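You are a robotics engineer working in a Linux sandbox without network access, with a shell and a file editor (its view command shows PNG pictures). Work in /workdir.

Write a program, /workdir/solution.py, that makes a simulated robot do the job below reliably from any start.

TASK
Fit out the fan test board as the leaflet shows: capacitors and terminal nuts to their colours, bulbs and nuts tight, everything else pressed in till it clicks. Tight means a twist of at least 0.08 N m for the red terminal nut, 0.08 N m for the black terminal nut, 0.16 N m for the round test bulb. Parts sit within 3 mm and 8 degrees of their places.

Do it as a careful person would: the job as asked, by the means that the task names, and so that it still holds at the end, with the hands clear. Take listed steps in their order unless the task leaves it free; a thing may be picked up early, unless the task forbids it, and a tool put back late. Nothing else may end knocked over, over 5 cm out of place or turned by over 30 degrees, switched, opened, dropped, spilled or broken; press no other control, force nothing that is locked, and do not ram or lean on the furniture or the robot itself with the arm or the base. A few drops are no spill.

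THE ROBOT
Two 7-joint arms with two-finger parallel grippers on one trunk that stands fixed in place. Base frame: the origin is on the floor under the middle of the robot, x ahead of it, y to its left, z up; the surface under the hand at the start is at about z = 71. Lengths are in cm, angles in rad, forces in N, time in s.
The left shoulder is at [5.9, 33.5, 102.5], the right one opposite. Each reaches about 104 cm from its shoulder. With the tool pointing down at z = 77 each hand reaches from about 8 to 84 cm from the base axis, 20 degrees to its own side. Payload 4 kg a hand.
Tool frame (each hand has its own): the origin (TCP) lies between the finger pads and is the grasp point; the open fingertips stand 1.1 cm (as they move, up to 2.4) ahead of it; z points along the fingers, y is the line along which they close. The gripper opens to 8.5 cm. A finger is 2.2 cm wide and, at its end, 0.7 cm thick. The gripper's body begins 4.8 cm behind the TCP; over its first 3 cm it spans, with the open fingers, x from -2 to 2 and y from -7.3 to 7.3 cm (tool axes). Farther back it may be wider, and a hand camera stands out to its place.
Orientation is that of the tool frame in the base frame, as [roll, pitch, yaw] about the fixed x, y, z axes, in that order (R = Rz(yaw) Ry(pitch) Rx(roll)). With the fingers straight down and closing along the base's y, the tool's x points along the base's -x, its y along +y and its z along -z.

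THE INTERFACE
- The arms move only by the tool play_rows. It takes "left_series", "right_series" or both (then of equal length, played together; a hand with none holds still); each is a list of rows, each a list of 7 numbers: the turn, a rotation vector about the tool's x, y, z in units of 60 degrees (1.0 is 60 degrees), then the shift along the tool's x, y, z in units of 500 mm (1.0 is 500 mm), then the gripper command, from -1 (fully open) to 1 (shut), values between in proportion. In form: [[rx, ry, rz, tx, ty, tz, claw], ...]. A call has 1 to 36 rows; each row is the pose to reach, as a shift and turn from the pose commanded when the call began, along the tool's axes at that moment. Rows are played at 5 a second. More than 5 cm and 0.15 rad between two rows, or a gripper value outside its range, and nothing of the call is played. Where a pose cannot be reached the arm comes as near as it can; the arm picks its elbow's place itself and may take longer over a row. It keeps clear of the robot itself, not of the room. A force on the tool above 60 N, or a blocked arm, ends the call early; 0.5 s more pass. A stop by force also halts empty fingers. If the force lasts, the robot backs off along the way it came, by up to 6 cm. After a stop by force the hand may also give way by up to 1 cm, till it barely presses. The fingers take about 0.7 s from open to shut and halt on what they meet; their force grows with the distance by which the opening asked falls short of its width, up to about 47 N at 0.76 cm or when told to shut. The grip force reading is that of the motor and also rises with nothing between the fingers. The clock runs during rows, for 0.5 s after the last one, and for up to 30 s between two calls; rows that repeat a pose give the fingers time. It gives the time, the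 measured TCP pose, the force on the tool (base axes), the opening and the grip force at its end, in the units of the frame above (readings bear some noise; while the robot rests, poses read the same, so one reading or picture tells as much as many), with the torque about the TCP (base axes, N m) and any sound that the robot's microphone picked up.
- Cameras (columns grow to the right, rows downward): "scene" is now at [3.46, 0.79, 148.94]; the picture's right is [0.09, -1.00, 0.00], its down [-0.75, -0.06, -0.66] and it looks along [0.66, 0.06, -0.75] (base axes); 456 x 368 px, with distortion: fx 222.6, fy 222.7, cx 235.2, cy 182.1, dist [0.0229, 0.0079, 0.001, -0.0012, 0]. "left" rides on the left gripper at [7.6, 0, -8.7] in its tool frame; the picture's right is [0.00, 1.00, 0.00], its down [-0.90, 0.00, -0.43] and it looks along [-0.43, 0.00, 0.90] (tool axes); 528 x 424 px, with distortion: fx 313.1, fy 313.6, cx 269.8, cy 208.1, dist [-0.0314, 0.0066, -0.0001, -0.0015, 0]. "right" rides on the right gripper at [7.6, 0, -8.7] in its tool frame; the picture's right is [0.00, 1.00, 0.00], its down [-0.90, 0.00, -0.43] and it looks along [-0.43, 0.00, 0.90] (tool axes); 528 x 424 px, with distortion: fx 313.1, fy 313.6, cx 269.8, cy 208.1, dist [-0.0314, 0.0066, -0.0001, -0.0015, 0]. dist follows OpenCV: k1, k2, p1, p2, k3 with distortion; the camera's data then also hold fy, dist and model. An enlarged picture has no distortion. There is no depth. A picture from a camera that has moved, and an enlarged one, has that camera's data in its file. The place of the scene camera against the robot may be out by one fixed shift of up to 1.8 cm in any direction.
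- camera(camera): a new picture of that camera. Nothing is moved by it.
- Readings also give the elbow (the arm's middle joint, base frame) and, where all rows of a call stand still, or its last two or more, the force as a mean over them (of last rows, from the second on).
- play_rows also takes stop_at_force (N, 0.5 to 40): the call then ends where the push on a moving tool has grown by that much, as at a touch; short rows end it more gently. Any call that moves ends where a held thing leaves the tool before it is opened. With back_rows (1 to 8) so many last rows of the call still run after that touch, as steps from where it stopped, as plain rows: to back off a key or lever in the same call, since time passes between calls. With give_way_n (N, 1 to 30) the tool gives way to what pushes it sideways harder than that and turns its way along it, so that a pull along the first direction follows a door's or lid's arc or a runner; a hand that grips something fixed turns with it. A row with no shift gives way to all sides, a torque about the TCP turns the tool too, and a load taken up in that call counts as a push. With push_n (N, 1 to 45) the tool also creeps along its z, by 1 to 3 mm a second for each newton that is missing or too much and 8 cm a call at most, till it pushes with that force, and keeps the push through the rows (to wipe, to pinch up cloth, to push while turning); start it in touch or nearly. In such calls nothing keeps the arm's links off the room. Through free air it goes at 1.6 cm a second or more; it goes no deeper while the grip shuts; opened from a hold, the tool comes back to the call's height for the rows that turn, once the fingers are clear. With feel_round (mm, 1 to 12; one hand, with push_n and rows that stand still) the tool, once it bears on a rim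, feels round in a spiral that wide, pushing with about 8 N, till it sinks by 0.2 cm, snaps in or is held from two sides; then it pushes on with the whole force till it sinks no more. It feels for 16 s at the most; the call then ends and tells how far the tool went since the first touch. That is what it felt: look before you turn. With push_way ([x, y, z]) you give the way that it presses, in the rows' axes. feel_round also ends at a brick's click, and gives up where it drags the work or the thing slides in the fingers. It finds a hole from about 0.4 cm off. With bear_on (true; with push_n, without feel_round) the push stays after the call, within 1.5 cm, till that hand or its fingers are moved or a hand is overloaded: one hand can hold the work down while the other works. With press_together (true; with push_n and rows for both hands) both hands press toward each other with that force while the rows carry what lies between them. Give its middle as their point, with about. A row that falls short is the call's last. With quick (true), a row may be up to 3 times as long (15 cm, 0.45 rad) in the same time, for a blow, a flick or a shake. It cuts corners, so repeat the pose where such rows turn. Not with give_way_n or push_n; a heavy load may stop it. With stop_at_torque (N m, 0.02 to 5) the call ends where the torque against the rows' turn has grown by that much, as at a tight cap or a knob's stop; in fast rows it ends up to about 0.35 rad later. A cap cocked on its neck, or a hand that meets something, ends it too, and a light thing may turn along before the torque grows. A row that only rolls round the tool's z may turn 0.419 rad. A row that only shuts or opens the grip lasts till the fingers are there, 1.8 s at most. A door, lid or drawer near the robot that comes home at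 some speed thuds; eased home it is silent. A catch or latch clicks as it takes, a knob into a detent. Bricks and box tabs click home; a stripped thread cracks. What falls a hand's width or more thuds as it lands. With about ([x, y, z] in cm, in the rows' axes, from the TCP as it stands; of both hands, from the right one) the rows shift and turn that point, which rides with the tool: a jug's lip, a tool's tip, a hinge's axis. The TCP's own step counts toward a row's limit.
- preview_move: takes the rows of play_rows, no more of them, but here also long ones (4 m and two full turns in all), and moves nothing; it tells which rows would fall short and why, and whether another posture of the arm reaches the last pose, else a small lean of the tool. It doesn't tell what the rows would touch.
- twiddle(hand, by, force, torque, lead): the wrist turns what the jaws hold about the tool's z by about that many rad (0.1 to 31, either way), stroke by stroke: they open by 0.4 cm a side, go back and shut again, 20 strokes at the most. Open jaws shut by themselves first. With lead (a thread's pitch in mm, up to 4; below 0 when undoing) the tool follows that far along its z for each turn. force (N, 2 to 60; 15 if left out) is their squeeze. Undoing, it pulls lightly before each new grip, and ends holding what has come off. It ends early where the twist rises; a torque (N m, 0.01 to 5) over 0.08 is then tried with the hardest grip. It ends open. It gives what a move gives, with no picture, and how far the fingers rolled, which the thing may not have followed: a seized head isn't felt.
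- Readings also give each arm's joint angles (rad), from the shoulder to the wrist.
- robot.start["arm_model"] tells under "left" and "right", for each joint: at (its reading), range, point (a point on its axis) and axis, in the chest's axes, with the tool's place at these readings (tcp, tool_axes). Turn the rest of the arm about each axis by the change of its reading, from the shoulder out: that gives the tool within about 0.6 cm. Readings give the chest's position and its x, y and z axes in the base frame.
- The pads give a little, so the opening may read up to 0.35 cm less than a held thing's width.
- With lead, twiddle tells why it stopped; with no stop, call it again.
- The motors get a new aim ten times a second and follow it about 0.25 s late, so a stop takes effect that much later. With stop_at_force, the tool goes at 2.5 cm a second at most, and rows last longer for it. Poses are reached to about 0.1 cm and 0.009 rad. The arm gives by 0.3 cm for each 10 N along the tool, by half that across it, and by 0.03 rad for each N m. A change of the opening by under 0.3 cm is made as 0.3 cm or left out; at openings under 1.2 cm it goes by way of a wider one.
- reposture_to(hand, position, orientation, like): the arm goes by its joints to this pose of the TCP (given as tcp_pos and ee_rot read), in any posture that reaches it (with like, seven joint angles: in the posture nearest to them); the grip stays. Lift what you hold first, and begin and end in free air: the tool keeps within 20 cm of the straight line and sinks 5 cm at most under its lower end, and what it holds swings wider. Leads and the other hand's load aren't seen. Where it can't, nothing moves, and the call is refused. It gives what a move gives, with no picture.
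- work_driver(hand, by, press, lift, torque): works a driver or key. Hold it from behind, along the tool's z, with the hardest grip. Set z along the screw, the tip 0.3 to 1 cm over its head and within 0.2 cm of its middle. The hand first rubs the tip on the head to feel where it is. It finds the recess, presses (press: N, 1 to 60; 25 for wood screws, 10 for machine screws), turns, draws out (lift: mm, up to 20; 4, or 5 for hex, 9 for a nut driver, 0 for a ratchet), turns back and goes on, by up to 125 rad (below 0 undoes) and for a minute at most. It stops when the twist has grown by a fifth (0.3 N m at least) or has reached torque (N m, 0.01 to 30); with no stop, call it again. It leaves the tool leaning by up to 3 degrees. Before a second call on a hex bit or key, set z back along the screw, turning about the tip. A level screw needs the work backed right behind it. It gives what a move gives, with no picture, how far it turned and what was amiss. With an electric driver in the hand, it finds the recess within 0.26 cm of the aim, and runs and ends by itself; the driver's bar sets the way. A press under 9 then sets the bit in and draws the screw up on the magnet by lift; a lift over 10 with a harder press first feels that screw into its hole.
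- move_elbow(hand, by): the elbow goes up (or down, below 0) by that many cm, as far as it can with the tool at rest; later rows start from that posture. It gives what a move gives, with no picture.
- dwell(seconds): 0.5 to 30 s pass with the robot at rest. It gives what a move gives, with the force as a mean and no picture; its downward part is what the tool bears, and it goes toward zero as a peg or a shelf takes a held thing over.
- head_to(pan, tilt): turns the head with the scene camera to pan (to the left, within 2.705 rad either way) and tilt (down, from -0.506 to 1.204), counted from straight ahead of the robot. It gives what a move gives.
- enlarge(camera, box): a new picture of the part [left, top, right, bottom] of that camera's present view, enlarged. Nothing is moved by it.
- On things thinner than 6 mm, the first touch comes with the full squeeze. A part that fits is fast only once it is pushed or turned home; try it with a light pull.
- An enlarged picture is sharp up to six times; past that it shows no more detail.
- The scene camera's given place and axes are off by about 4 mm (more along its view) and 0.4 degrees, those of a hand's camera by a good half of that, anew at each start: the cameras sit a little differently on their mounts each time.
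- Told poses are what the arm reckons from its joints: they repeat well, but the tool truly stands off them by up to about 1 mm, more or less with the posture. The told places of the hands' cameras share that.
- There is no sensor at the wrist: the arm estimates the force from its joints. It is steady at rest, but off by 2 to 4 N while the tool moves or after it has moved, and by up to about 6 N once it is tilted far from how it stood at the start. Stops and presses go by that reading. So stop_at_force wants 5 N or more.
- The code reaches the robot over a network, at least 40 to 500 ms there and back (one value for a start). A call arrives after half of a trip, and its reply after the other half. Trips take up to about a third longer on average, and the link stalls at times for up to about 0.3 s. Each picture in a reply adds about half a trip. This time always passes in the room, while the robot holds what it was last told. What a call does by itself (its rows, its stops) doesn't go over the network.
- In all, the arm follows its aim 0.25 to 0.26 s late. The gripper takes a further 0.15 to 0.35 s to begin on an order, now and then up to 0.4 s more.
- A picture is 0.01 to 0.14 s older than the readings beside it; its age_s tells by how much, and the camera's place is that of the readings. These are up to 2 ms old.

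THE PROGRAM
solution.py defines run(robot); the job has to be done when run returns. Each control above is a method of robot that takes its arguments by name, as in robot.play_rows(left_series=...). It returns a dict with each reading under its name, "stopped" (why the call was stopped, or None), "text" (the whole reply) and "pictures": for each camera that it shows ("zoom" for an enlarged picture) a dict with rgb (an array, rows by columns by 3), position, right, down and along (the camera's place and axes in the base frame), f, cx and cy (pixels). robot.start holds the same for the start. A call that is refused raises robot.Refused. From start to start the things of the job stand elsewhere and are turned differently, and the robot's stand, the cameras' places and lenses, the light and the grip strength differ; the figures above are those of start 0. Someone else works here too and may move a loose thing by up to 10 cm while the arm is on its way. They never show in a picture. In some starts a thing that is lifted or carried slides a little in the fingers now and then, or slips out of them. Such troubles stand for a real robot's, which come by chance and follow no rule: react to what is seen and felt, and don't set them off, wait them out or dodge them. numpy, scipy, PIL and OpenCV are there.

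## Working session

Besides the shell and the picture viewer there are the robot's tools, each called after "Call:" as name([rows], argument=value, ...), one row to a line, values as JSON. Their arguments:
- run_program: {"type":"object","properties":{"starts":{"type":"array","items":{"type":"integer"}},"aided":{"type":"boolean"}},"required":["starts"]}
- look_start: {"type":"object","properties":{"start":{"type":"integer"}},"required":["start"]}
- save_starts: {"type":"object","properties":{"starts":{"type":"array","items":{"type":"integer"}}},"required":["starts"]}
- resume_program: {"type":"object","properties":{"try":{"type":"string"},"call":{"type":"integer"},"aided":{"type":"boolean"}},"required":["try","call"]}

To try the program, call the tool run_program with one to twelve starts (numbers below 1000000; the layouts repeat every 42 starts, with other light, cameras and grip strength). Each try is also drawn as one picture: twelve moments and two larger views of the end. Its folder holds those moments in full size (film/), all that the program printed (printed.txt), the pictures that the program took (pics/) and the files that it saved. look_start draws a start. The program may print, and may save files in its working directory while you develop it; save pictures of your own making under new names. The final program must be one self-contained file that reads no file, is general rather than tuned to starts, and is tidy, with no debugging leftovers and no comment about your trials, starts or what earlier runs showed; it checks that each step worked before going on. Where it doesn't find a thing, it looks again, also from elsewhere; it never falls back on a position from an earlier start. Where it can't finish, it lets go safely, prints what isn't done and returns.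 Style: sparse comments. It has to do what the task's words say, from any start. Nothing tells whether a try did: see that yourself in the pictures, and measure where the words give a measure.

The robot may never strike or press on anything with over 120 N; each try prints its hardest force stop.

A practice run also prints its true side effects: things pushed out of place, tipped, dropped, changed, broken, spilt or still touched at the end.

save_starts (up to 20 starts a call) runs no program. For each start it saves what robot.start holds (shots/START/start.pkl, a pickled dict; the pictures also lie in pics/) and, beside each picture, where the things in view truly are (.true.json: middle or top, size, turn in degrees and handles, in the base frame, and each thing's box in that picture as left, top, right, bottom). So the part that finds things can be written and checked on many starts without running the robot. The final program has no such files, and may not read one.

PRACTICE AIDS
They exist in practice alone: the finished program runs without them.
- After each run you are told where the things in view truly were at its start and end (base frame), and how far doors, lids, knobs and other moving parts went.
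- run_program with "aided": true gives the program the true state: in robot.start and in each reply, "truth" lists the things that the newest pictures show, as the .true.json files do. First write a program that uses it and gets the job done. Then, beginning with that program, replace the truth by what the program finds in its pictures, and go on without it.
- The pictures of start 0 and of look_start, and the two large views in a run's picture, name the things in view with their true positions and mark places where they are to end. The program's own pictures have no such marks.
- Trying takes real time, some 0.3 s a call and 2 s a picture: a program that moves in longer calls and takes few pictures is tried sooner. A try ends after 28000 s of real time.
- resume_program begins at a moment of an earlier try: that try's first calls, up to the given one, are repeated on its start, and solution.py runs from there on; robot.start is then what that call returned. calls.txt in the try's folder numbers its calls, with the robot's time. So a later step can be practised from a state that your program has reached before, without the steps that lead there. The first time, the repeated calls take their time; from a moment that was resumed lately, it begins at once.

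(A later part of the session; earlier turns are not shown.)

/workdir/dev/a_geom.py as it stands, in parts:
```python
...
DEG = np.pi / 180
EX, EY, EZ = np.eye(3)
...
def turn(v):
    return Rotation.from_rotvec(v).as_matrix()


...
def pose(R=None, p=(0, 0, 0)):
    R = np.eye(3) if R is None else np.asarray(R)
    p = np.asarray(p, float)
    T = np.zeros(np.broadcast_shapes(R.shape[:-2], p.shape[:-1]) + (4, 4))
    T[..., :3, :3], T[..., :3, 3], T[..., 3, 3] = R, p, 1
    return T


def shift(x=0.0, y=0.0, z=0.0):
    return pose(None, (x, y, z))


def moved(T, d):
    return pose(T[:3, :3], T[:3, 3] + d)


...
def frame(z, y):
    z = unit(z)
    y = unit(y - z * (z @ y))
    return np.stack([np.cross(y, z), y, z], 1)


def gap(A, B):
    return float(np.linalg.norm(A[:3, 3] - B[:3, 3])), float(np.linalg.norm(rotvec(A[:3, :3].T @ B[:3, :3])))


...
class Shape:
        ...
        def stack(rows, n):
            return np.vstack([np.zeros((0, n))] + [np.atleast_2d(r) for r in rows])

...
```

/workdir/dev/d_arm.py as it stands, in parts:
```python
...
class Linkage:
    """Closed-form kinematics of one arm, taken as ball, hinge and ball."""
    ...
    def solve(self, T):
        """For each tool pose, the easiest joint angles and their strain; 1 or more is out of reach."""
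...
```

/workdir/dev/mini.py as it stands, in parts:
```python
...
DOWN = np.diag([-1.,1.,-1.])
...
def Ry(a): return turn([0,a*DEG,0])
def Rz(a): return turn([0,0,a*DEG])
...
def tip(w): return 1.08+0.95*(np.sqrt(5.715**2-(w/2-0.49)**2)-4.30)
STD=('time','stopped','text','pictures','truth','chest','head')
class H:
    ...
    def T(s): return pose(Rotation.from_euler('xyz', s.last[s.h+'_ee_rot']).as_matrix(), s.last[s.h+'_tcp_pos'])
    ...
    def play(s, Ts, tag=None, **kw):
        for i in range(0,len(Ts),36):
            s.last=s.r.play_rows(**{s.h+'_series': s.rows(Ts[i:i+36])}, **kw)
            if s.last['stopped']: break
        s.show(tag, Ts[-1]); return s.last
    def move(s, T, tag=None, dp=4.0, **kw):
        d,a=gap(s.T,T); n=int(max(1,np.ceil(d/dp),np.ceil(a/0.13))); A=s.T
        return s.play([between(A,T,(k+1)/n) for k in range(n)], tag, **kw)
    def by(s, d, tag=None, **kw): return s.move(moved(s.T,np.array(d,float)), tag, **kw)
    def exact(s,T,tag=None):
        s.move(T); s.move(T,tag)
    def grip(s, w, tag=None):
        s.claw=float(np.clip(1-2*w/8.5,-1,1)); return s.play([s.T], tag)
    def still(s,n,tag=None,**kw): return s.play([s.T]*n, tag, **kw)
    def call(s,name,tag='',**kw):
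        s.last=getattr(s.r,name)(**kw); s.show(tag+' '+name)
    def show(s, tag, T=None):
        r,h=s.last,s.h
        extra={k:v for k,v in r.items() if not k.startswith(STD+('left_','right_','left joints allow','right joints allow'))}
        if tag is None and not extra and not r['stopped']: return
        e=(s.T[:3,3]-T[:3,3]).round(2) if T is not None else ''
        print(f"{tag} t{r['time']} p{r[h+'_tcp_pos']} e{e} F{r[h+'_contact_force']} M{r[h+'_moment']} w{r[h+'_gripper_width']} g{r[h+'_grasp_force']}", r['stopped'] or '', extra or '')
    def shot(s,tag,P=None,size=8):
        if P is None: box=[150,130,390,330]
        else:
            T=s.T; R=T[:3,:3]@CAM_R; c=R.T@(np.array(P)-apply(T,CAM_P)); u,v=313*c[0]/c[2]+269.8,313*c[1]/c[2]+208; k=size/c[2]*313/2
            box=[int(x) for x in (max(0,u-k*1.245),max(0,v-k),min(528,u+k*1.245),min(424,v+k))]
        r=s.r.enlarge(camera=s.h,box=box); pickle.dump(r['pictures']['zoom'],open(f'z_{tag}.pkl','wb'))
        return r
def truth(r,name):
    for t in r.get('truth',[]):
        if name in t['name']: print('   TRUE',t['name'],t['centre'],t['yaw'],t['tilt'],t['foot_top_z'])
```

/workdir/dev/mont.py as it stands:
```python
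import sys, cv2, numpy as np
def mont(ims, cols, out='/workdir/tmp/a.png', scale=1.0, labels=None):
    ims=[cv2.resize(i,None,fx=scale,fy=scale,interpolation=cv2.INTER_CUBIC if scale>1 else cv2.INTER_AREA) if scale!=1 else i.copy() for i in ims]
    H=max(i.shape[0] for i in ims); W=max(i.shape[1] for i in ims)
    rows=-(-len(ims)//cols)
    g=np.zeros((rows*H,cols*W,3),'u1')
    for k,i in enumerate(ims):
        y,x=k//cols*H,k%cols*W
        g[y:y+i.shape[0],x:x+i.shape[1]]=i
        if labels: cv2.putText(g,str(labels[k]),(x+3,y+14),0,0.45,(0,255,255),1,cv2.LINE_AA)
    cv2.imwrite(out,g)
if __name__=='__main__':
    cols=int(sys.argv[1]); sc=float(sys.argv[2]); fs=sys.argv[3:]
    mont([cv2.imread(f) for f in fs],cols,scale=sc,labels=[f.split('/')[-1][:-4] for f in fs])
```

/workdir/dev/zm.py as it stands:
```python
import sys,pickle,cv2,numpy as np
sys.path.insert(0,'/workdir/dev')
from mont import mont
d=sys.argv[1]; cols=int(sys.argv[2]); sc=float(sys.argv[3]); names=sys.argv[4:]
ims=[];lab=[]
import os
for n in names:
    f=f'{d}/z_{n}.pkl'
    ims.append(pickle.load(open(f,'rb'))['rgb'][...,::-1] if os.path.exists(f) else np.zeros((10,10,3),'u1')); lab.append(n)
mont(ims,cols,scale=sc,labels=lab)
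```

View /workdir/tmp/a.png

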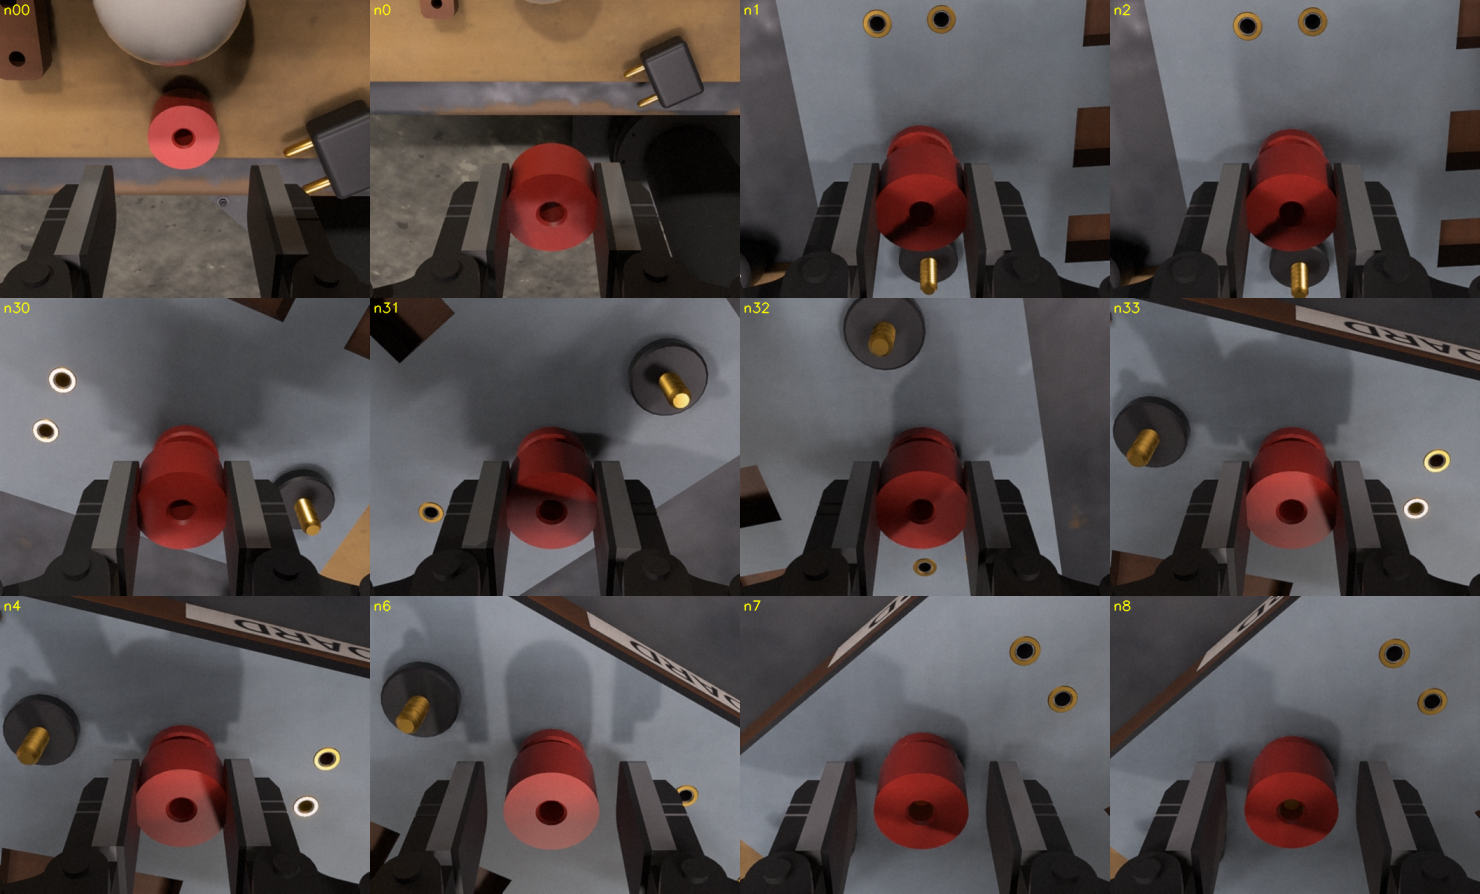

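```bash
cd /workdir; cat > tmp/exp.py <<'EOF'
def roll(h,a,step,tag,**kw):
    n=int(np.ceil(abs(a)/step)); A=h.T
    return h.play([A@pose(turn([0,0,a*(k+1)/n])) for k in range(n)],tag,**kw)
def run(robot):
    L,R=H(robot,'left'),H(robot,'right') 
EOF
cat > tmp/exp.py <<'EOF'
def roll(h,a,step,tag,**kw):
    n=int(np.ceil(abs(a)/step)); A=h.T
    return h.play([A@pose(turn([0,0,a*(k+1)/n])) for k in range(n)],tag,**kw)
def run(robot):
    robot.start=robot.dwell(seconds=0.5)
    L,R=H(robot,'left'),H(robot,'right'); L.claw=1-2*3.7/8.5
    R.move(pose(Ry(-60)@DOWN,[45,-62,110]))
    for c in('scene','right','left'): r=robot.camera(camera=c)
    print([t['name'] for t in r['truth']])
    L.last=R.last
    truth(r,'nut')
    for k in range(8):
        L.call('twiddle',hand='left',by=31,lead=1.0,torque=0.12); truth(L.shot(f'm{k}'),'nut')
        if L.last['stopped'] or L.last['fingers rolled']<9: break
    print(L.last['text'])
    for tq in (0.12,0.2,0.3,0.45,0.8):
        L.call('twiddle',f'tq{tq}',hand='left',by=3,lead=1.0,torque=tq); truth(L.shot(f'q{tq}'),'nut')
EOF
cat dev/a_geom.py dev/mini.py tmp/exp.py > solution.py
```

```text
(no output)
```

Call:
resume_program(try="009_start0", call=38, aided=true)

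```text
start 0: the program ran to its end; ended at 326 s after 17 calls; force stops 0; side effects: none; picture: runs/010_start0/film.png
truly, at the start (base frame, cm): fan test board middle [60.5, -1.0, 74.7], turned -90.0 degrees; white rocker module middle [56.9, -20.5, 72.9], turned 101.0 degrees; white rocker module middle [56.2, -28.4, 73.3], turned -90.0 degrees; white rocker module middle [54.4, -33.0, 72.9], turned 37.0 degrees; white rocker module middle [69.1, -45.0, 72.6], turned -49.0 degrees; cream regulator module middle [50.0, -25.8, 73.7], turned -30.0 degrees; black regulator knob middle [43.7, -17.8, 72.3], turned -19.0 degrees; red neon lens middle [41.9, -38.0, 72.6], turned -53.0 degrees; white test capacitor middle [76.2, -34.0, 72.2], turned -2.0 degrees; yellow test capacitor middle [69.1, -23.0, 72.6], turned -26.0 degrees; blue test capacitor middle [74.8, -25.1, 72.2], turned -158.0 degrees; green test capacitor middle [78.7, -32.9, 72.2], turned 176.0 degrees; porcelain fuse carrier middle [44.9, 14.5, 72.0], turned -101.0 degrees; porcelain fuse carrier middle [54.7, 29.5, 73.7], turned -90.0 degrees; porcelain fuse carrier middle [54.7, 21.5, 73.7], turned -90.0 degrees; black shorting link middle [49.9, 38.7, 72.5], turned 153.0 degrees
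truly, at the end (base frame, cm): fan test board middle [60.5, -1.0, 74.7], turned -90.0 degrees; white rocker module middle [56.9, -20.5, 72.9], turned 101.0 degrees; white rocker module middle [56.2, -28.4, 73.3], turned -90.0 degrees; cream regulator module middle [50.0, -25.8, 73.7], turned -30.0 degrees; black regulator knob middle [43.7, -17.8, 72.3], turned -19.0 degrees; white test capacitor middle [76.2, -34.0, 72.2], turned -2.0 degrees; yellow test capacitor middle [69.1, -23.0, 72.6], turned -26.0 degrees; blue test capacitor middle [74.8, -25.1, 72.2], turned -158.0 degrees; green test capacitor middle [78.7, -32.9, 72.2], turned 176.0 degrees; porcelain fuse carrier middle [44.9, 14.5, 72.0], turned -101.0 degrees; porcelain fuse carrier middle [54.7, 29.5, 73.7], turned -90.0 degrees; porcelain fuse carrier middle [54.7, 21.5, 73.7], turned -90.0 degrees; black shorting link middle [41.3, 21.7, 72.5], turned -173.0 degrees; red terminal nut middle [53.3, -10.2, 77.0], turned -162.0 degrees; black terminal nut middle [49.2, 20.3, 72.6], turned -55.0 degrees; round test bulb middle [49.0, 28.7, 73.6], turned -58.0 degrees
7, 79.06]
left_ee_rot: [-3.138, -0.011, -2.702]
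left_contact_force: [-0.4, 1.2, 1.3]
left_mean force: [-0.36, 1.15, 1.39]
left_moment: [-0.12, 0.05, 0.03]
left_gripper_width: 3.67
left_grasp_force: 0.1
left_joint angles: [0.545, 1.08, -0.476, 1.002, 0.447, 1.15, 1.726]
left_elbow: [37.99, 14.41, 122.49]
right_tcp_pos: [44.98, -61.97, 109.99]
right_ee_rot: [3.136, 1.045, 3.135]
right_contact_force: [-0.4, 0.6, 2.1]
right_mean force: [-0.47, 0.65, 2.15]
right_moment: [0.27, 0.27, -0.19]
right_gripper_width: 8.51
right_grasp_force: 0.0
right_joint angles: [-2.019, 1.182, -2.021, 2.035, 1.22, 0.733, 2.902]
right_elbow: [-12.11, -67.2, 119.0]
chest position: [-0.01, -0.01, 102.49]
chest axes: [[1.0, 0.0, 0.0], [0.0, 1.0, 0.0], [0.0, 0.0, 1.0]]
head pan, tilt: [1.002, 0.848]
fingers rolled: 2.496
strokes: 3
stopped: the twist at the wrist rose to the torque asked for
tq0.12 twiddle t237.2 p[53.26, -10.18, 79.08] e F[-1.1, 0.6, 1.5] M[-0.03, -0.23, -0.08] w3.76 g0.0 the twist at the wrist rose to the torque asked for {'fingers rolled': 0.035, 'strokes': 2}
   TRUE red terminal nut [53.3, -10.2, 77.0] -160.0 0 [76.2, 77.8]
   TRUE black terminal nut [49.2, 20.3, 72.6] -55.0 0 [71.8, 73.4]
tq0.2 twiddle t249.4 p[53.3, -10.17, 79.11] e F[0.3, 1.0, 0.8] M[-0.07, 0.03, -0.03] w3.76 g0.0 the twist at the wrist rose to the torque asked for {'fingers rolled': 0.035, 'strokes': 2}
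   TRUE red terminal nut [53.3, -10.2, 77.0] -161.0 0 [76.2, 77.8]
   TRUE black terminal nut [49.2, 20.3, 72.6] -55.0 0 [71.8, 73.4]
tq0.3 twiddle t262.2 p[53.34, -10.19, 79.13] e F[-1.1, 0.8, 1.7] M[-0.16, -0.05, 0.05] w3.73 g0.2 the twist at the wrist rose to the torque asked for {'fingers rolled': 0.035, 'strokes': 2}
   TRUE red terminal nut [53.3, -10.2, 77.0] -162.0 0 [76.2, 77.8]
   TRUE black terminal nut [49.2, 20.3, 72.6] -55.0 0 [71.8, 73.4]
tq0.45 twiddle t281.3 p[53.38, -10.24, 79.16] e F[0.4, 1.4, 2.4] M[-0.22, -0.02, -0.02] w3.67 g0.0 the twist at the wrist rose to the torque asked for {'fingers rolled': 0.297, 'strokes': 2}
   TRUE red terminal nut [53.3, -10.2, 77.0] -159.0 0 [76.2, 77.8]
   TRUE black terminal nut [49.2, 20.3, 72.6] -55.0 0 [71.8, 73.4]
tq0.8 twiddle t326.2 p[53.28, -10.21, 79.12] e F[-0.2, 1.5, 1.3] M[-0.2, 0.02, -0.02] w3.73 g0.1 it turns too hard, or the strokes slip, at about 0.49 N m {'fingers rolled': 2.443, 'strokes': 5}
   TRUE red terminal nut [53.3, -10.2, 77.0] -162.0 0 [76.2, 77.8]
   TRUE black terminal nut [49.2, 20.3, 72.6] -55.0 0 [71.8, 73.4]
```

```bash
cd /workdir; head -c 2500 runs/010_start0/printed.txt; python3 dev/zm.py runs/010_start0 3 0.7 m0 m1 q0.12 q0.3 q0.8; cat runs/010_start0/calls.txt | tail -18
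```

```text
['fan test board', 'white rocker module', 'white rocker module', 'cream regulator module', 'black regulator knob', 'white test capacitor', 'yellow test capacitor', 'blue test capacitor', 'green test capacitor', 'porcelain fuse carrier', 'porcelain fuse carrier', 'porcelain fuse carrier', 'black shorting link', 'red terminal nut', 'black terminal nut', 'round test bulb']
   TRUE red terminal nut [53.3, -10.2, 77.1] 18.0 0 [76.3, 77.9]
   TRUE black terminal nut [49.2, 20.3, 72.6] -55.0 0 [71.8, 73.4]
 twiddle t224.5 p[53.26, -10.17, 79.06] e F[-0.4, 1.2, 1.3] M[-0.12, 0.05, 0.03] w3.67 g0.1 the twist at the wrist rose to the torque asked for {'fingers rolled': 2.496, 'strokes': 3}
   TRUE red terminal nut [53.3, -10.2, 77.0] -156.0 0 [76.2, 77.8]
   TRUE black terminal nut [49.2, 20.3, 72.6] -55.0 0 [71.8, 73.4]
time: 224.5
left_tcp_pos: [53.26, -10.17, 79.06]
left_ee_rot: [-3.138, -0.011, -2.702]
left_contact_force: [-0.4, 1.2, 1.3]
left_mean force: [-0.36, 1.15, 1.39]
left_moment: [-0.12, 0.05, 0.03]
left_gripper_width: 3.67
left_grasp_force: 0.1
left_joint angles: [0.545, 1.08, -0.476, 1.002, 0.447, 1.15, 1.726]
left_elbow: [37.99, 14.41, 122.49]
right_tcp_pos: [44.98, -61.97, 109.99]
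right_ee_rot: [3.136, 1.045, 3.135]
right_contact_force: [-0.4, 0.6, 2.1]
right_mean force: [-0.47, 0.65, 2.15]
right_moment: [0.27, 0.27, -0.19]
right_gripper_width: 8.51
right_grasp_force: 0.0
right_joint angles: [-2.019, 1.182, -2.021, 2.035, 1.22, 0.733, 2.902]
right_elbow: [-12.11, -67.2, 119.0]
chest position: [-0.01, -0.01, 102.49]
chest axes: [[1.0, 0.0, 0.0], [0.0, 1.0, 0.0], [0.0, 0.0, 1.0]]
head pan, tilt: [1.002, 0.848]
fingers rolled: 2.496
strokes: 3
stopped: the twist at the wrist rose to the torque asked for
tq0.12 twiddle t237.2 p[53.26, -10.18, 79.08] e F[-1.1, 0.6, 1.5] M[-0.03, -0.23, -0.08] w3.76 g0.0 the twist at the wrist rose to the torque asked for {'fingers rolled': 0.035, 'strokes': 2}
   TRUE red terminal nut [53.3, -10.2, 77.0] -160.0 0 [76.2, 77.8]
   TRUE black terminal nut [49.2, 20.3, 72.6] -55.0 0 [71.8, 73.4]
tq0.2 twiddle t249.4 p[53.3, -10.17, 79.11] e F[0.3, 1.0, 0.8] M[-0.07, 0.03, -0.03] w3.76 g0.0 the twist at the wrist rose to the torque asked for {'fingers rolled': 0.035, 'strokes': 2}
   TRUE red terminal nut [53.3, -10.2, 77.0] -161.0 0 [76.2, 77.8]
   TRUE black terminal nut [49.2, 20.3, 72.6] -55.0 0 [71.8, 73.4]
tq0.3 twiddle t262.2 p[53.34, -10.19, 79.13] e F[-1.1, 0.8, 1.7] M[-0.16, -0.05, 0.05] w3.73 g0.2 the twist at the w38 193.9 s enlarge
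39 195.1 s dwell
40 197.6 s play_rows
41 197.7 s camera
42 197.9 s camera
43 198.0 s camera
44 224.5 s twiddle
45 224.6 s enlarge
46 237.2 s twiddle
47 237.2 s enlarge
48 249.4 s twiddle
49 249.5 s enlarge
50 262.2 s twiddle
51 262.3 s enlarge
52 281.3 s twiddle
53 281.4 s enlarge
54 326.2 s twiddle
55 326.3 s enlarge
```

View /workdir/tmp/a.png

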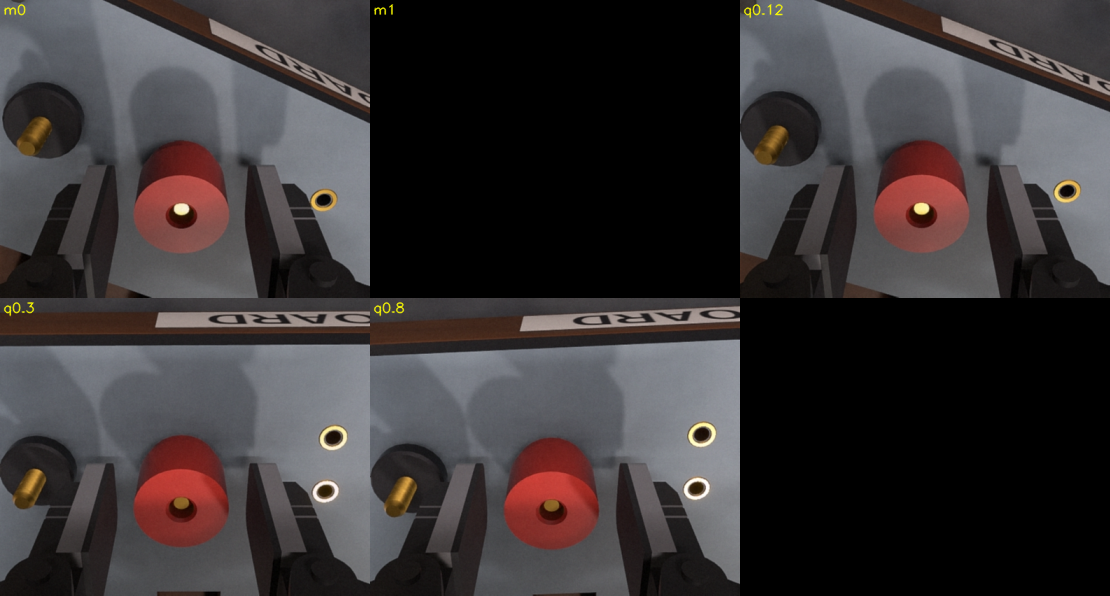

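```bash
cd /workdir
cat > tmp/exp.py <<'EOF'
import time
def roll(h,a,step,tag,**kw):
    n=int(np.ceil(abs(a)/step)); A=h.T
    return h.play([A@pose(turn([0,0,a*(k+1)/n])) for k in range(n)],tag,**kw)
def bulb(robot):
    L,R=H(robot,'left'),H(robot,'right')
    B=np.array([60.5,-1.1,75.5])
    robot.head_to(pan=1.0,tilt=0.85)
    R.move(pose(Ry(-60)@DOWN,[45,-62,110]))
    for c in('scene','right'): r=robot.camera(camera=c)
    L.last=R.last
    L.grip(6); L.move(pose(DOWN,[62.6,33.9,92])); roll(L,-4.4,0.4,'wind'); Rn=L.T[:3,:3]
    Rn=Rz(4.4/DEG)@DOWN
    L.exact(pose(Rn,[62.6,33.9,85]),'above'); truth(L.shot('b00'),'bulb')
    L.move(pose(Rn,[62.6,33.9,77.15-1.0+tip(4.5)]),'down',dp=1,stop_at_force=8)
    L.grip(4.0,'shut'); L.by([0,0,12],'lift'); truth(L.shot('b0'),'bulb')
    S=B+[7.2,12.2,0]
    zt=5.35-1.0+tip(4.5)
    L.move(pose(Rn,[*S[:2],90]))
    L.exact(pose(Rn,[*S[:2],78.45+0.5+zt]),'hover'); truth(L.shot('b1'),'bulb')
    L.by([0,0,-3.5],'touch',dp=0.2,stop_at_force=6); truth(L.shot('b2'),'bulb')
    for k in range(4):
        roll(L,1.1,0.3,f'roll{k}',push_n=6); truth(L.shot(f'b3{k}'),'bulb')
    print(L.last['left_joint angles'])
    L.still(4,'settle',push_n=1)
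    for k in range(6):
        L.grip(5.3,'open'); roll(L,-4.4,0.41,'back'); L.grip(4.0,'shut')
        r=roll(L,4.4,0.3,f'stroke{k}',stop_at_torque=0.25); truth(L.shot(f'b4{k}'),'bulb'); print(L.last['left_joint angles'])
        if r['stopped']: break
    L.grip(5.3,'open'); truth(L.shot('b5'),'bulb')
    for tq in (0.2,0.3,0.5,0.8):
        L.call('twiddle',f'tq{tq}',hand='left',by=2,lead=1.0,torque=tq); truth(L.shot(f'q{tq}'),'bulb')
def hand(robot):
    L,R=H(robot,'left'),H(robot,'right')
    chest=np.array(robot.start['chest position'])
    K={h:Linkage(robot.start['arm_model'][h],chest) for h in('left','right')}
    def repost(h,T,tag):
        q,s=K[h.h].solve(T); print('like',q[0].round(2),s)
        try: h.call('reposture_to',tag,hand=h.h,position=T[:3,3].tolist(),orientation=Rotation.from_matrix(T[:3,:3]).as_euler('xyz').tolist(),like=q[0].tolist())
        except robot.Refused as e: print('REFUSED',e); h.move(T)
        print('  got',h.last[h.h+'_joint angles'],gap(h.T,T))
    E=Rotation.from_euler('xyz',[90,0,11],degrees=True).as_matrix()
    P=pose(E,np.array([56.95,-20.55,72.9])-E[:,2]*1.55)
    G1=pose(np.stack([-EZ,EX,-EY],1),[0,-0.7+tip(4),0.7])
    G2=pose(frame(-EZ,EY),[0,0,1.4+tip(2.2)])
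    R.grip(5.2); repost(R,moved(P@G1,[0,0,15]),'over'); R.exact(moved(P@G1,[0,0,5]),'above'); R.shot('h0')
    R.move(P@G1,'down',dp=1,stop_at_force=8); R.grip(0,'shut'); R.by([0,0,15],'lift'); truth(R.shot('h1'),'rocker')
    s=.5**.5
    Hh=pose(np.stack([[-1,0,0],[0,-s,s],[0,s,s]],1),[55,-3,90])
    repost(R,Hh@G1,'meet'); R.move(Hh@G1,'meet')
    L.last=R.last; L.grip(3.4)
    if K['left'].solve(Hh@G2)[1][0]>0.5: G2=G2@pose(Rz(180))
    repost(L,Hh@G2@shift(0,0,-12),'pre')
    for d in (8,5,3,1.5,0):
        L.move(Hh@G2@shift(0,0,-d),f'in{d}',dp=1,stop_at_force=8)
        if d in(5,0): L.shot(f'l{d}'); R.last=L.last; R.shot(f'r{d}'); pickle.dump(robot.enlarge(camera='scene',box=[190,90,310,190])['pictures']['zoom'],open(f'z_s{d}.pkl','wb'))
    L.grip(0,'shut'); R.last=L.last; R.show('R'); R.grip(5.2,'open'); R.move(R.T@shift(0,0,-8),'away'); L.last=R.last; L.shot('l9')
    R.move(pose(Rz(-90)@DOWN,[45,-35,100]),'park'); L.last=R.last
    S=pose(None,[60.5,-1.5,75.5])
    L.move(moved(S@G2,[0,0,10]),'over'); L.exact(moved(S@G2,[0,0,0.5]),'hover'); truth(L.shot('i0'),'rocker')
    L.by([0,0,-2],'touch',dp=0.2,stop_at_force=6)
    L.still(10,'push',push_n=40); L.still(3,'unl',push_n=2); L.still(3,'unl',push_n=2);L.grip(3.2,'open'); L.by([0,0,5],'up'); truth(L.shot('i1'),'rocker')
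def run(robot):
    print(time.time(),robot.start['left_tcp_pos'],robot.start['pictures']['left']['f'])
    if abs(robot.start['pictures']['left']['f']-313.1)<0.06: bulb(robot)
    else: hand(robot)
    print(time.time())
EOF
cat dev/a_geom.py dev/d_arm.py dev/mini.py tmp/exp.py > solution.py
```

```text
(no output)
```

Call:
run_program(starts=[0,42], aided=true)

```text
start 0: the program ran to its end; ended at 123 s after 69 calls; force stops 0; side effects: none; picture: runs/011_start0/film.png
truly, at the start (base frame, cm): fan test board middle [60.5, -1.0, 74.7], turned -90.0 degrees; white rocker module middle [56.9, -20.5, 72.9], turned 101.0 degrees; white rocker module middle [56.2, -28.4, 73.3], turned -90.0 degrees; white rocker module middle [54.4, -33.0, 72.9], turned 37.0 degrees; white rocker module middle [69.1, -45.0, 72.6], turned -49.0 degrees; cream regulator module middle [50.0, -25.8, 73.7], turned -30.0 degrees; black regulator knob middle [43.7, -17.8, 72.3], turned -19.0 degrees; red neon lens middle [41.9, -38.0, 72.6], turned -53.0 degrees; white test capacitor middle [76.2, -34.0, 72.2], turned -2.0 degrees; yellow test capacitor middle [69.1, -23.0, 72.6], turned -26.0 degrees; blue test capacitor middle [74.8, -25.1, 72.2], turned -158.0 degrees; green test capacitor middle [78.7, -32.9, 72.2], turned 176.0 degrees; porcelain fuse carrier middle [44.9, 14.5, 72.0], turned -101.0 degrees; porcelain fuse carrier middle [54.7, 29.5, 73.7], turned -90.0 degrees; porcelain fuse carrier middle [54.7, 21.5, 73.7], turned -90.0 degrees; black shorting link middle [49.9, 38.7, 72.5], turned 153.0 degrees
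truly, at the end (base frame, cm): fan test board middle [60.5, -1.0, 74.7], turned -90.0 degrees; white rocker module middle [56.9, -20.5, 72.9], turned 101.0 degrees; black regulator knob middle [43.7, -17.8, 72.3], turned -19.0 degrees; white test capacitor middle [76.2, -34.0, 72.2], turned -2.0 degrees; yellow test capacitor middle [69.1, -23.0, 72.6], turned -26.0 degrees; blue test capacitor middle [74.8, -25.1, 72.2], turned -158.0 degrees; green test capacitor middle [78.7, -32.9, 72.2], turned 176.0 degrees; porcelain fuse carrier middle [44.9, 14.5, 72.0], turned -101.0 degrees; porcelain fuse carrier middle [54.6, 29.5, 73.7], turned -90.0 degrees; porcelain fuse carrier middle [54.6, 21.5, 73.7], turned -90.0 degrees; black shorting link middle [49.8, 38.7, 72.5], turned 158.0 degrees; black shorting link middle [41.2, 21.7, 72.5], turned 180.0 degrees; red terminal nut middle [42.4, 27.5, 72.6], turned -123.0 degrees; black terminal nut middle [49.1, 20.3, 72.6], turned -55.0 degrees; round test bulb middle [78.5, 5.4, 72.8], turned -121.0 degrees; round test bulb middle [48.9, 28.7, 73.6], turned -58.0 degrees
9] F[0.1, 0.4, 1.3] M[0.02, 0.03, 0.1] w5.33 g0.0  
shut t95.0 p[67.72, 11.14, 84.84] e[ 0.03  0.03 -0.05] F[0.1, 0.7, 1.3] M[-0.09, 0.06, 0.09] w4.0 g0.1  
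stroke4 t99.4 p[67.75, 11.15, 84.79] e[ 0.03  0.01 -0.05] F[0.5, 1.1, 1.1] M[-0.11, 0.11, -0.03] w4.0 g0.0  
   TRUE round test bulb [78.5, 5.4, 72.8] -121.0 80 [69.4, 76.2]
   TRUE round test bulb [48.9, 28.7, 73.6] -58.0 80 [70.9, 76.3]
[0.031, 1.197, -1.059, 0.846, 0.958, 1.471, 2.405]
open t101.0 p[67.71, 11.1, 84.76] e[-0.04 -0.05 -0.03] F[0.4, 1.1, 1.2] M[-0.13, 0.09, -0.01] w5.33 g0.0  
back t105.7 p[67.74, 11.13, 84.82] e[0.03 0.03 0.06] F[-2.8, 1.8, 3.3] M[-0.17, -0.43, 0.0] w5.33 g0.0  
shut t106.9 p[67.75, 11.17, 84.87] e[0.01 0.04 0.05] F[-2.7, 2.0, 3.0] M[-0.18, -0.41, -0.01] w4.0 g0.2  
stroke5 t111.4 p[67.75, 11.22, 84.87] e[0.   0.05 0.  ] F[0.0, 1.3, 3.4] M[-0.17, 0.01, 0.01] w4.0 g0.0  
   TRUE round test bulb [78.5, 5.4, 72.8] -121.0 80 [69.4, 76.2]
   TRUE round test bulb [48.9, 28.7, 73.6] -58.0 80 [70.9, 76.3]
[0.024, 1.208, -1.1, 0.848, 0.997, 1.487, 2.384]
open t112.8 p[67.72, 11.17, 84.79] e[-0.03 -0.05 -0.08] F[0.1, 1.9, 3.2] M[-0.31, 0.04, 0.09] w5.33 g0.1  
   TRUE round test bulb [78.5, 5.4, 72.8] -121.0 80 [69.4, 76.2]
   TRUE round test bulb [48.9, 28.7, 73.6] -58.0 80 [70.9, 76.3]
tq0.2 twiddle t115.6 p[67.72, 11.17, 84.79] e F[0.2, 1.8, 3.2] M[-0.29, 0.04, 0.09] w0.0 g37.9 the jaws are shut, and hold nothing {'fingers rolled': 0.0, 'strokes': 0}
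   TRUE round test bulb [78.5, 5.4, 72.8] -121.0 80 [69.4, 76.2]
   TRUE round test bulb [48.9, 28.7, 73.6] -58.0 80 [70.9, 76.3]
tq0.3 twiddle t117.9 p[67.72, 11.17, 84.79] e F[0.1, 1.7, 3.2] M[-0.29, 0.05, 0.09] w0.0 g38.1 the jaws are shut, and hold nothing {'fingers rolled': 0.0, 'strokes': 0}
   TRUE round test bulb [78.5, 5.4, 72.8] -121.0 80 [69.4, 76.2]
   TRUE round test bulb [48.9, 28.7, 73.6] -58.0 80 [70.9, 76.3]
tq0.5 twiddle t120.2 p[67.71, 11.17, 84.79] e F[0.1, 1.7, 3.2] M[-0.28, 0.04, 0.09] w0.0 g38.1 the jaws are shut, and hold nothing {'fingers rolled': 0.0, 'strokes': 0}
   TRUE round test bulb [78.5, 5.4, 72.8] -121.0 80 [69.4, 76.2]
   TRUE round test bulb [48.9, 28.7, 73.6] -58.0 80 [70.9, 76.3]
tq0.8 twiddle t122.5 p[67.72, 11.17, 84.79] e F[0.2, 1.8, 3.2] M[-0.29, 0.06, 0.09] w0.0 g38.1 the jaws are shut, and hold nothing {'fingers rolled': 0.0, 'strokes': 0}
   TRUE round test bulb [78.5, 5.4, 72.8] -121.0 80 [69.4, 76.2]
   TRUE round test bulb [48.9, 28.7, 73.6] -58.0 80 [70.9, 76.3]
1798743870.55988

start 42: the program ran to its end; ended at 127 s after 44 calls; force stops 0; side effects: none; picture: runs/011_start42/film.png
truly, at the start (base frame, cm): fan test board middle [60.5, -1.0, 74.7], turned -90.0 degrees; white rocker module middle [56.9, -20.5, 72.9], turned 101.0 degrees; white rocker module middle [56.2, -28.4, 73.3], turned -90.0 degrees; white rocker module middle [54.4, -33.0, 72.9], turned 37.0 degrees; white rocker module middle [69.1, -45.0, 72.6], turned -49.0 degrees; cream regulator module middle [50.0, -25.8, 73.7], turned -30.0 degrees; black regulator knob middle [43.7, -17.8, 72.3], turned -19.0 degrees; red neon lens middle [41.9, -38.0, 72.6], turned -53.0 degrees; white test capacitor middle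 [76.2, -34.0, 72.2], turned -2.0 degrees; yellow test capacitor middle [69.1, -23.0, 72.6], turned -26.0 degrees; blue test capacitor middle [74.8, -25.1, 72.2], turned -158.0 degrees; green test capacitor middle [78.7, -32.9, 72.2], turned 176.0 degrees; porcelain fuse carrier middle [44.9, 14.5, 72.0], turned -101.0 degrees; porcelain fuse carrier middle [54.7, 29.5, 73.7], turned -90.0 degrees; porcelain fuse carrier middle [54.7, 21.5, 73.7], turned -90.0 degrees; black shorting link middle [49.9, 38.7, 72.5], turned 153.0 degrees
truly, at the end (base frame, cm): fan test board middle [60.5, -1.0, 74.7], turned -90.0 degrees; white rocker module middle [56.9, -20.5, 72.9], turned 101.0 degrees; cream regulator module middle [50.0, -25.8, 73.7], turned -30.0 degrees; black regulator knob middle [43.7, -17.8, 72.3], turned -19.0 degrees; white test capacitor middle [76.2, -34.0, 72.2], turned -2.0 degrees; yellow test capacitor middle [69.1, -23.0, 72.6], turned -26.0 degrees; blue test capacitor middle [74.8, -25.1, 72.2], turned -158.0 degrees; green test capacitor middle [78.7, -32.9, 72.2], turned 176.0 degrees; porcelain fuse carrier middle [44.9, 14.5, 72.0], turned -101.0 degrees; porcelain fuse carrier middle [54.5, 29.5, 73.7], turned -90.0 degrees; porcelain fuse carrier middle [54.5, 21.6, 73.7], turned -89.0 degrees; black shorting link middle [49.6, 38.7, 72.5], turned 144.0 degrees; black shorting link middle [41.1, 21.7, 72.5], turned -175.0 degrees; red terminal nut middle [42.3, 27.4, 72.6], turned -123.0 degrees; black terminal nut middle [49.0, 20.3, 72.6], turned -55.0 degrees; round test bulb middle [67.7, 11.2, 80.6], turned 155.0 degrees
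, 86.4]
roll0 t32.4 p[67.77, 11.35, 85.14] e[ 0.06  0.19 -0.01] F[0.6, 1.5, 5.1] M[0.1, 0.17, 0.21] w4.35 g16.9  
   TRUE round test bulb [68.7, 11.2, 82.2] -155.0 10 [78.1, 86.4]
roll1 t34.9 p[67.94, 11.36, 84.9] e[ 0.17  0.01 -0.24] F[1.0, 3.1, 5.1] M[-0.33, 0.03, 0.04] w4.35 g16.6  
   TRUE round test bulb [68.1, 10.6, 82.0] 142.0 10 [77.8, 86.2]
roll2 t37.4 p[67.95, 11.22, 84.74] e[ 0.01 -0.14 -0.16] F[2.1, 2.5, 7.9] M[-0.31, -0.11, 0.08] w4.35 g16.7  
   TRUE round test bulb [67.4, 10.7, 81.9] 79.0 11 [77.6, 86.2]
roll3 t40.0 p[67.84, 10.78, 84.54] e[-0.11 -0.44 -0.2 ] F[1.4, -1.8, 5.8] M[-0.46, 0.19, 0.24] w4.35 g17.1  
   TRUE round test bulb [67.2, 11.1, 81.7] 15.0 13 [77.3, 86.0]
[0.393, 1.002, 0.14, 0.883, -0.129, 1.255, 2.866]
settle t41.7 p[67.74, 10.99, 84.71] e[-0.1   0.21  0.17] F[2.7, -1.8, 0.6] M[-0.37, 0.14, 0.04] w4.35 g17.0  
open t43.0 p[67.74, 11.16, 84.58] e[ 0.    0.17 -0.13] F[1.0, -1.1, 0.0] M[0.09, 0.04, 0.15] w5.31 g0.1  
back t47.8 p[67.75, 11.14, 84.49] e[ 0.01 -0.02 -0.09] F[1.4, 1.4, -1.2] M[-0.25, 0.19, 0.11] w5.31 g0.0  
shut t49.3 p[67.74, 11.14, 84.54] e[-0.01  0.    0.05] F[1.4, 0.6, 0.0] M[-0.32, 0.25, -0.08] w4.29 g20.6  
stroke0 t52.8 p[67.71, 11.18, 84.44] e[-0.03  0.04 -0.1 ] F[-0.1, -0.9, 1.0] M[0.11, 0.04, -0.08] w4.29 g21.0 stopped in row 7 (left hand): the torque grew by the amount asked; the commanded pose is now the measured one 
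   TRUE round test bulb [67.7, 11.2, 81.0] -107.0 0 [77.3, 84.8]
[0.3, 1.007, -0.101, 0.881, 0.091, 1.253, 0.185]
open t54.3 p[67.72, 11.18, 84.45] e[0.01 0.   0.01] F[0.5, -1.1, 0.9] M[0.13, 0.03, -0.07] w5.31 g0.1  
   TRUE round test bulb [67.7, 11.2, 81.0] -107.0 0 [77.3, 84.8]
tq0.2 twiddle t62.6 p[67.76, 11.19, 84.42] e F[0.8, -0.5, -1.3] M[-0.05, -0.02, -0.06] w6.21 g0.2  {'fingers rolled': 2.007, 'strokes': 2}
   TRUE round test bulb [67.7, 11.2, 80.9] 138.0 0 [77.2, 84.7]
tq0.3 twiddle t86.1 p[67.74, 11.17, 84.4] e F[-1.6, 0.6, 0.0] M[-0.29, -0.4, 0.01] w6.24 g0.1  {'fingers rolled': 2.007, 'strokes': 3}
   TRUE round test bulb [67.7, 11.2, 80.8] 23.0 0 [77.1, 84.6]
tq0.5 twiddle t110.4 p[67.72, 11.16, 84.4] e F[-0.1, 0.6, 0.8] M[-0.12, 0.1, 0.05] w6.46 g0.0  {'fingers rolled': 2.007, 'strokes': 3}
   TRUE round test bulb [67.7, 11.2, 80.7] -91.0 0 [76.9, 84.5]
tq0.8 twiddle t126.8 p[67.72, 11.16, 84.29] e F[2.0, 0.7, 1.1] M[-0.13, 0.32, 0.02] w6.4 g0.1  {'fingers rolled': 2.007, 'strokes': 2}
   TRUE round test bulb [67.7, 11.2, 80.6] 155.0 0 [76.8, 84.4]
1798743890.591364
```

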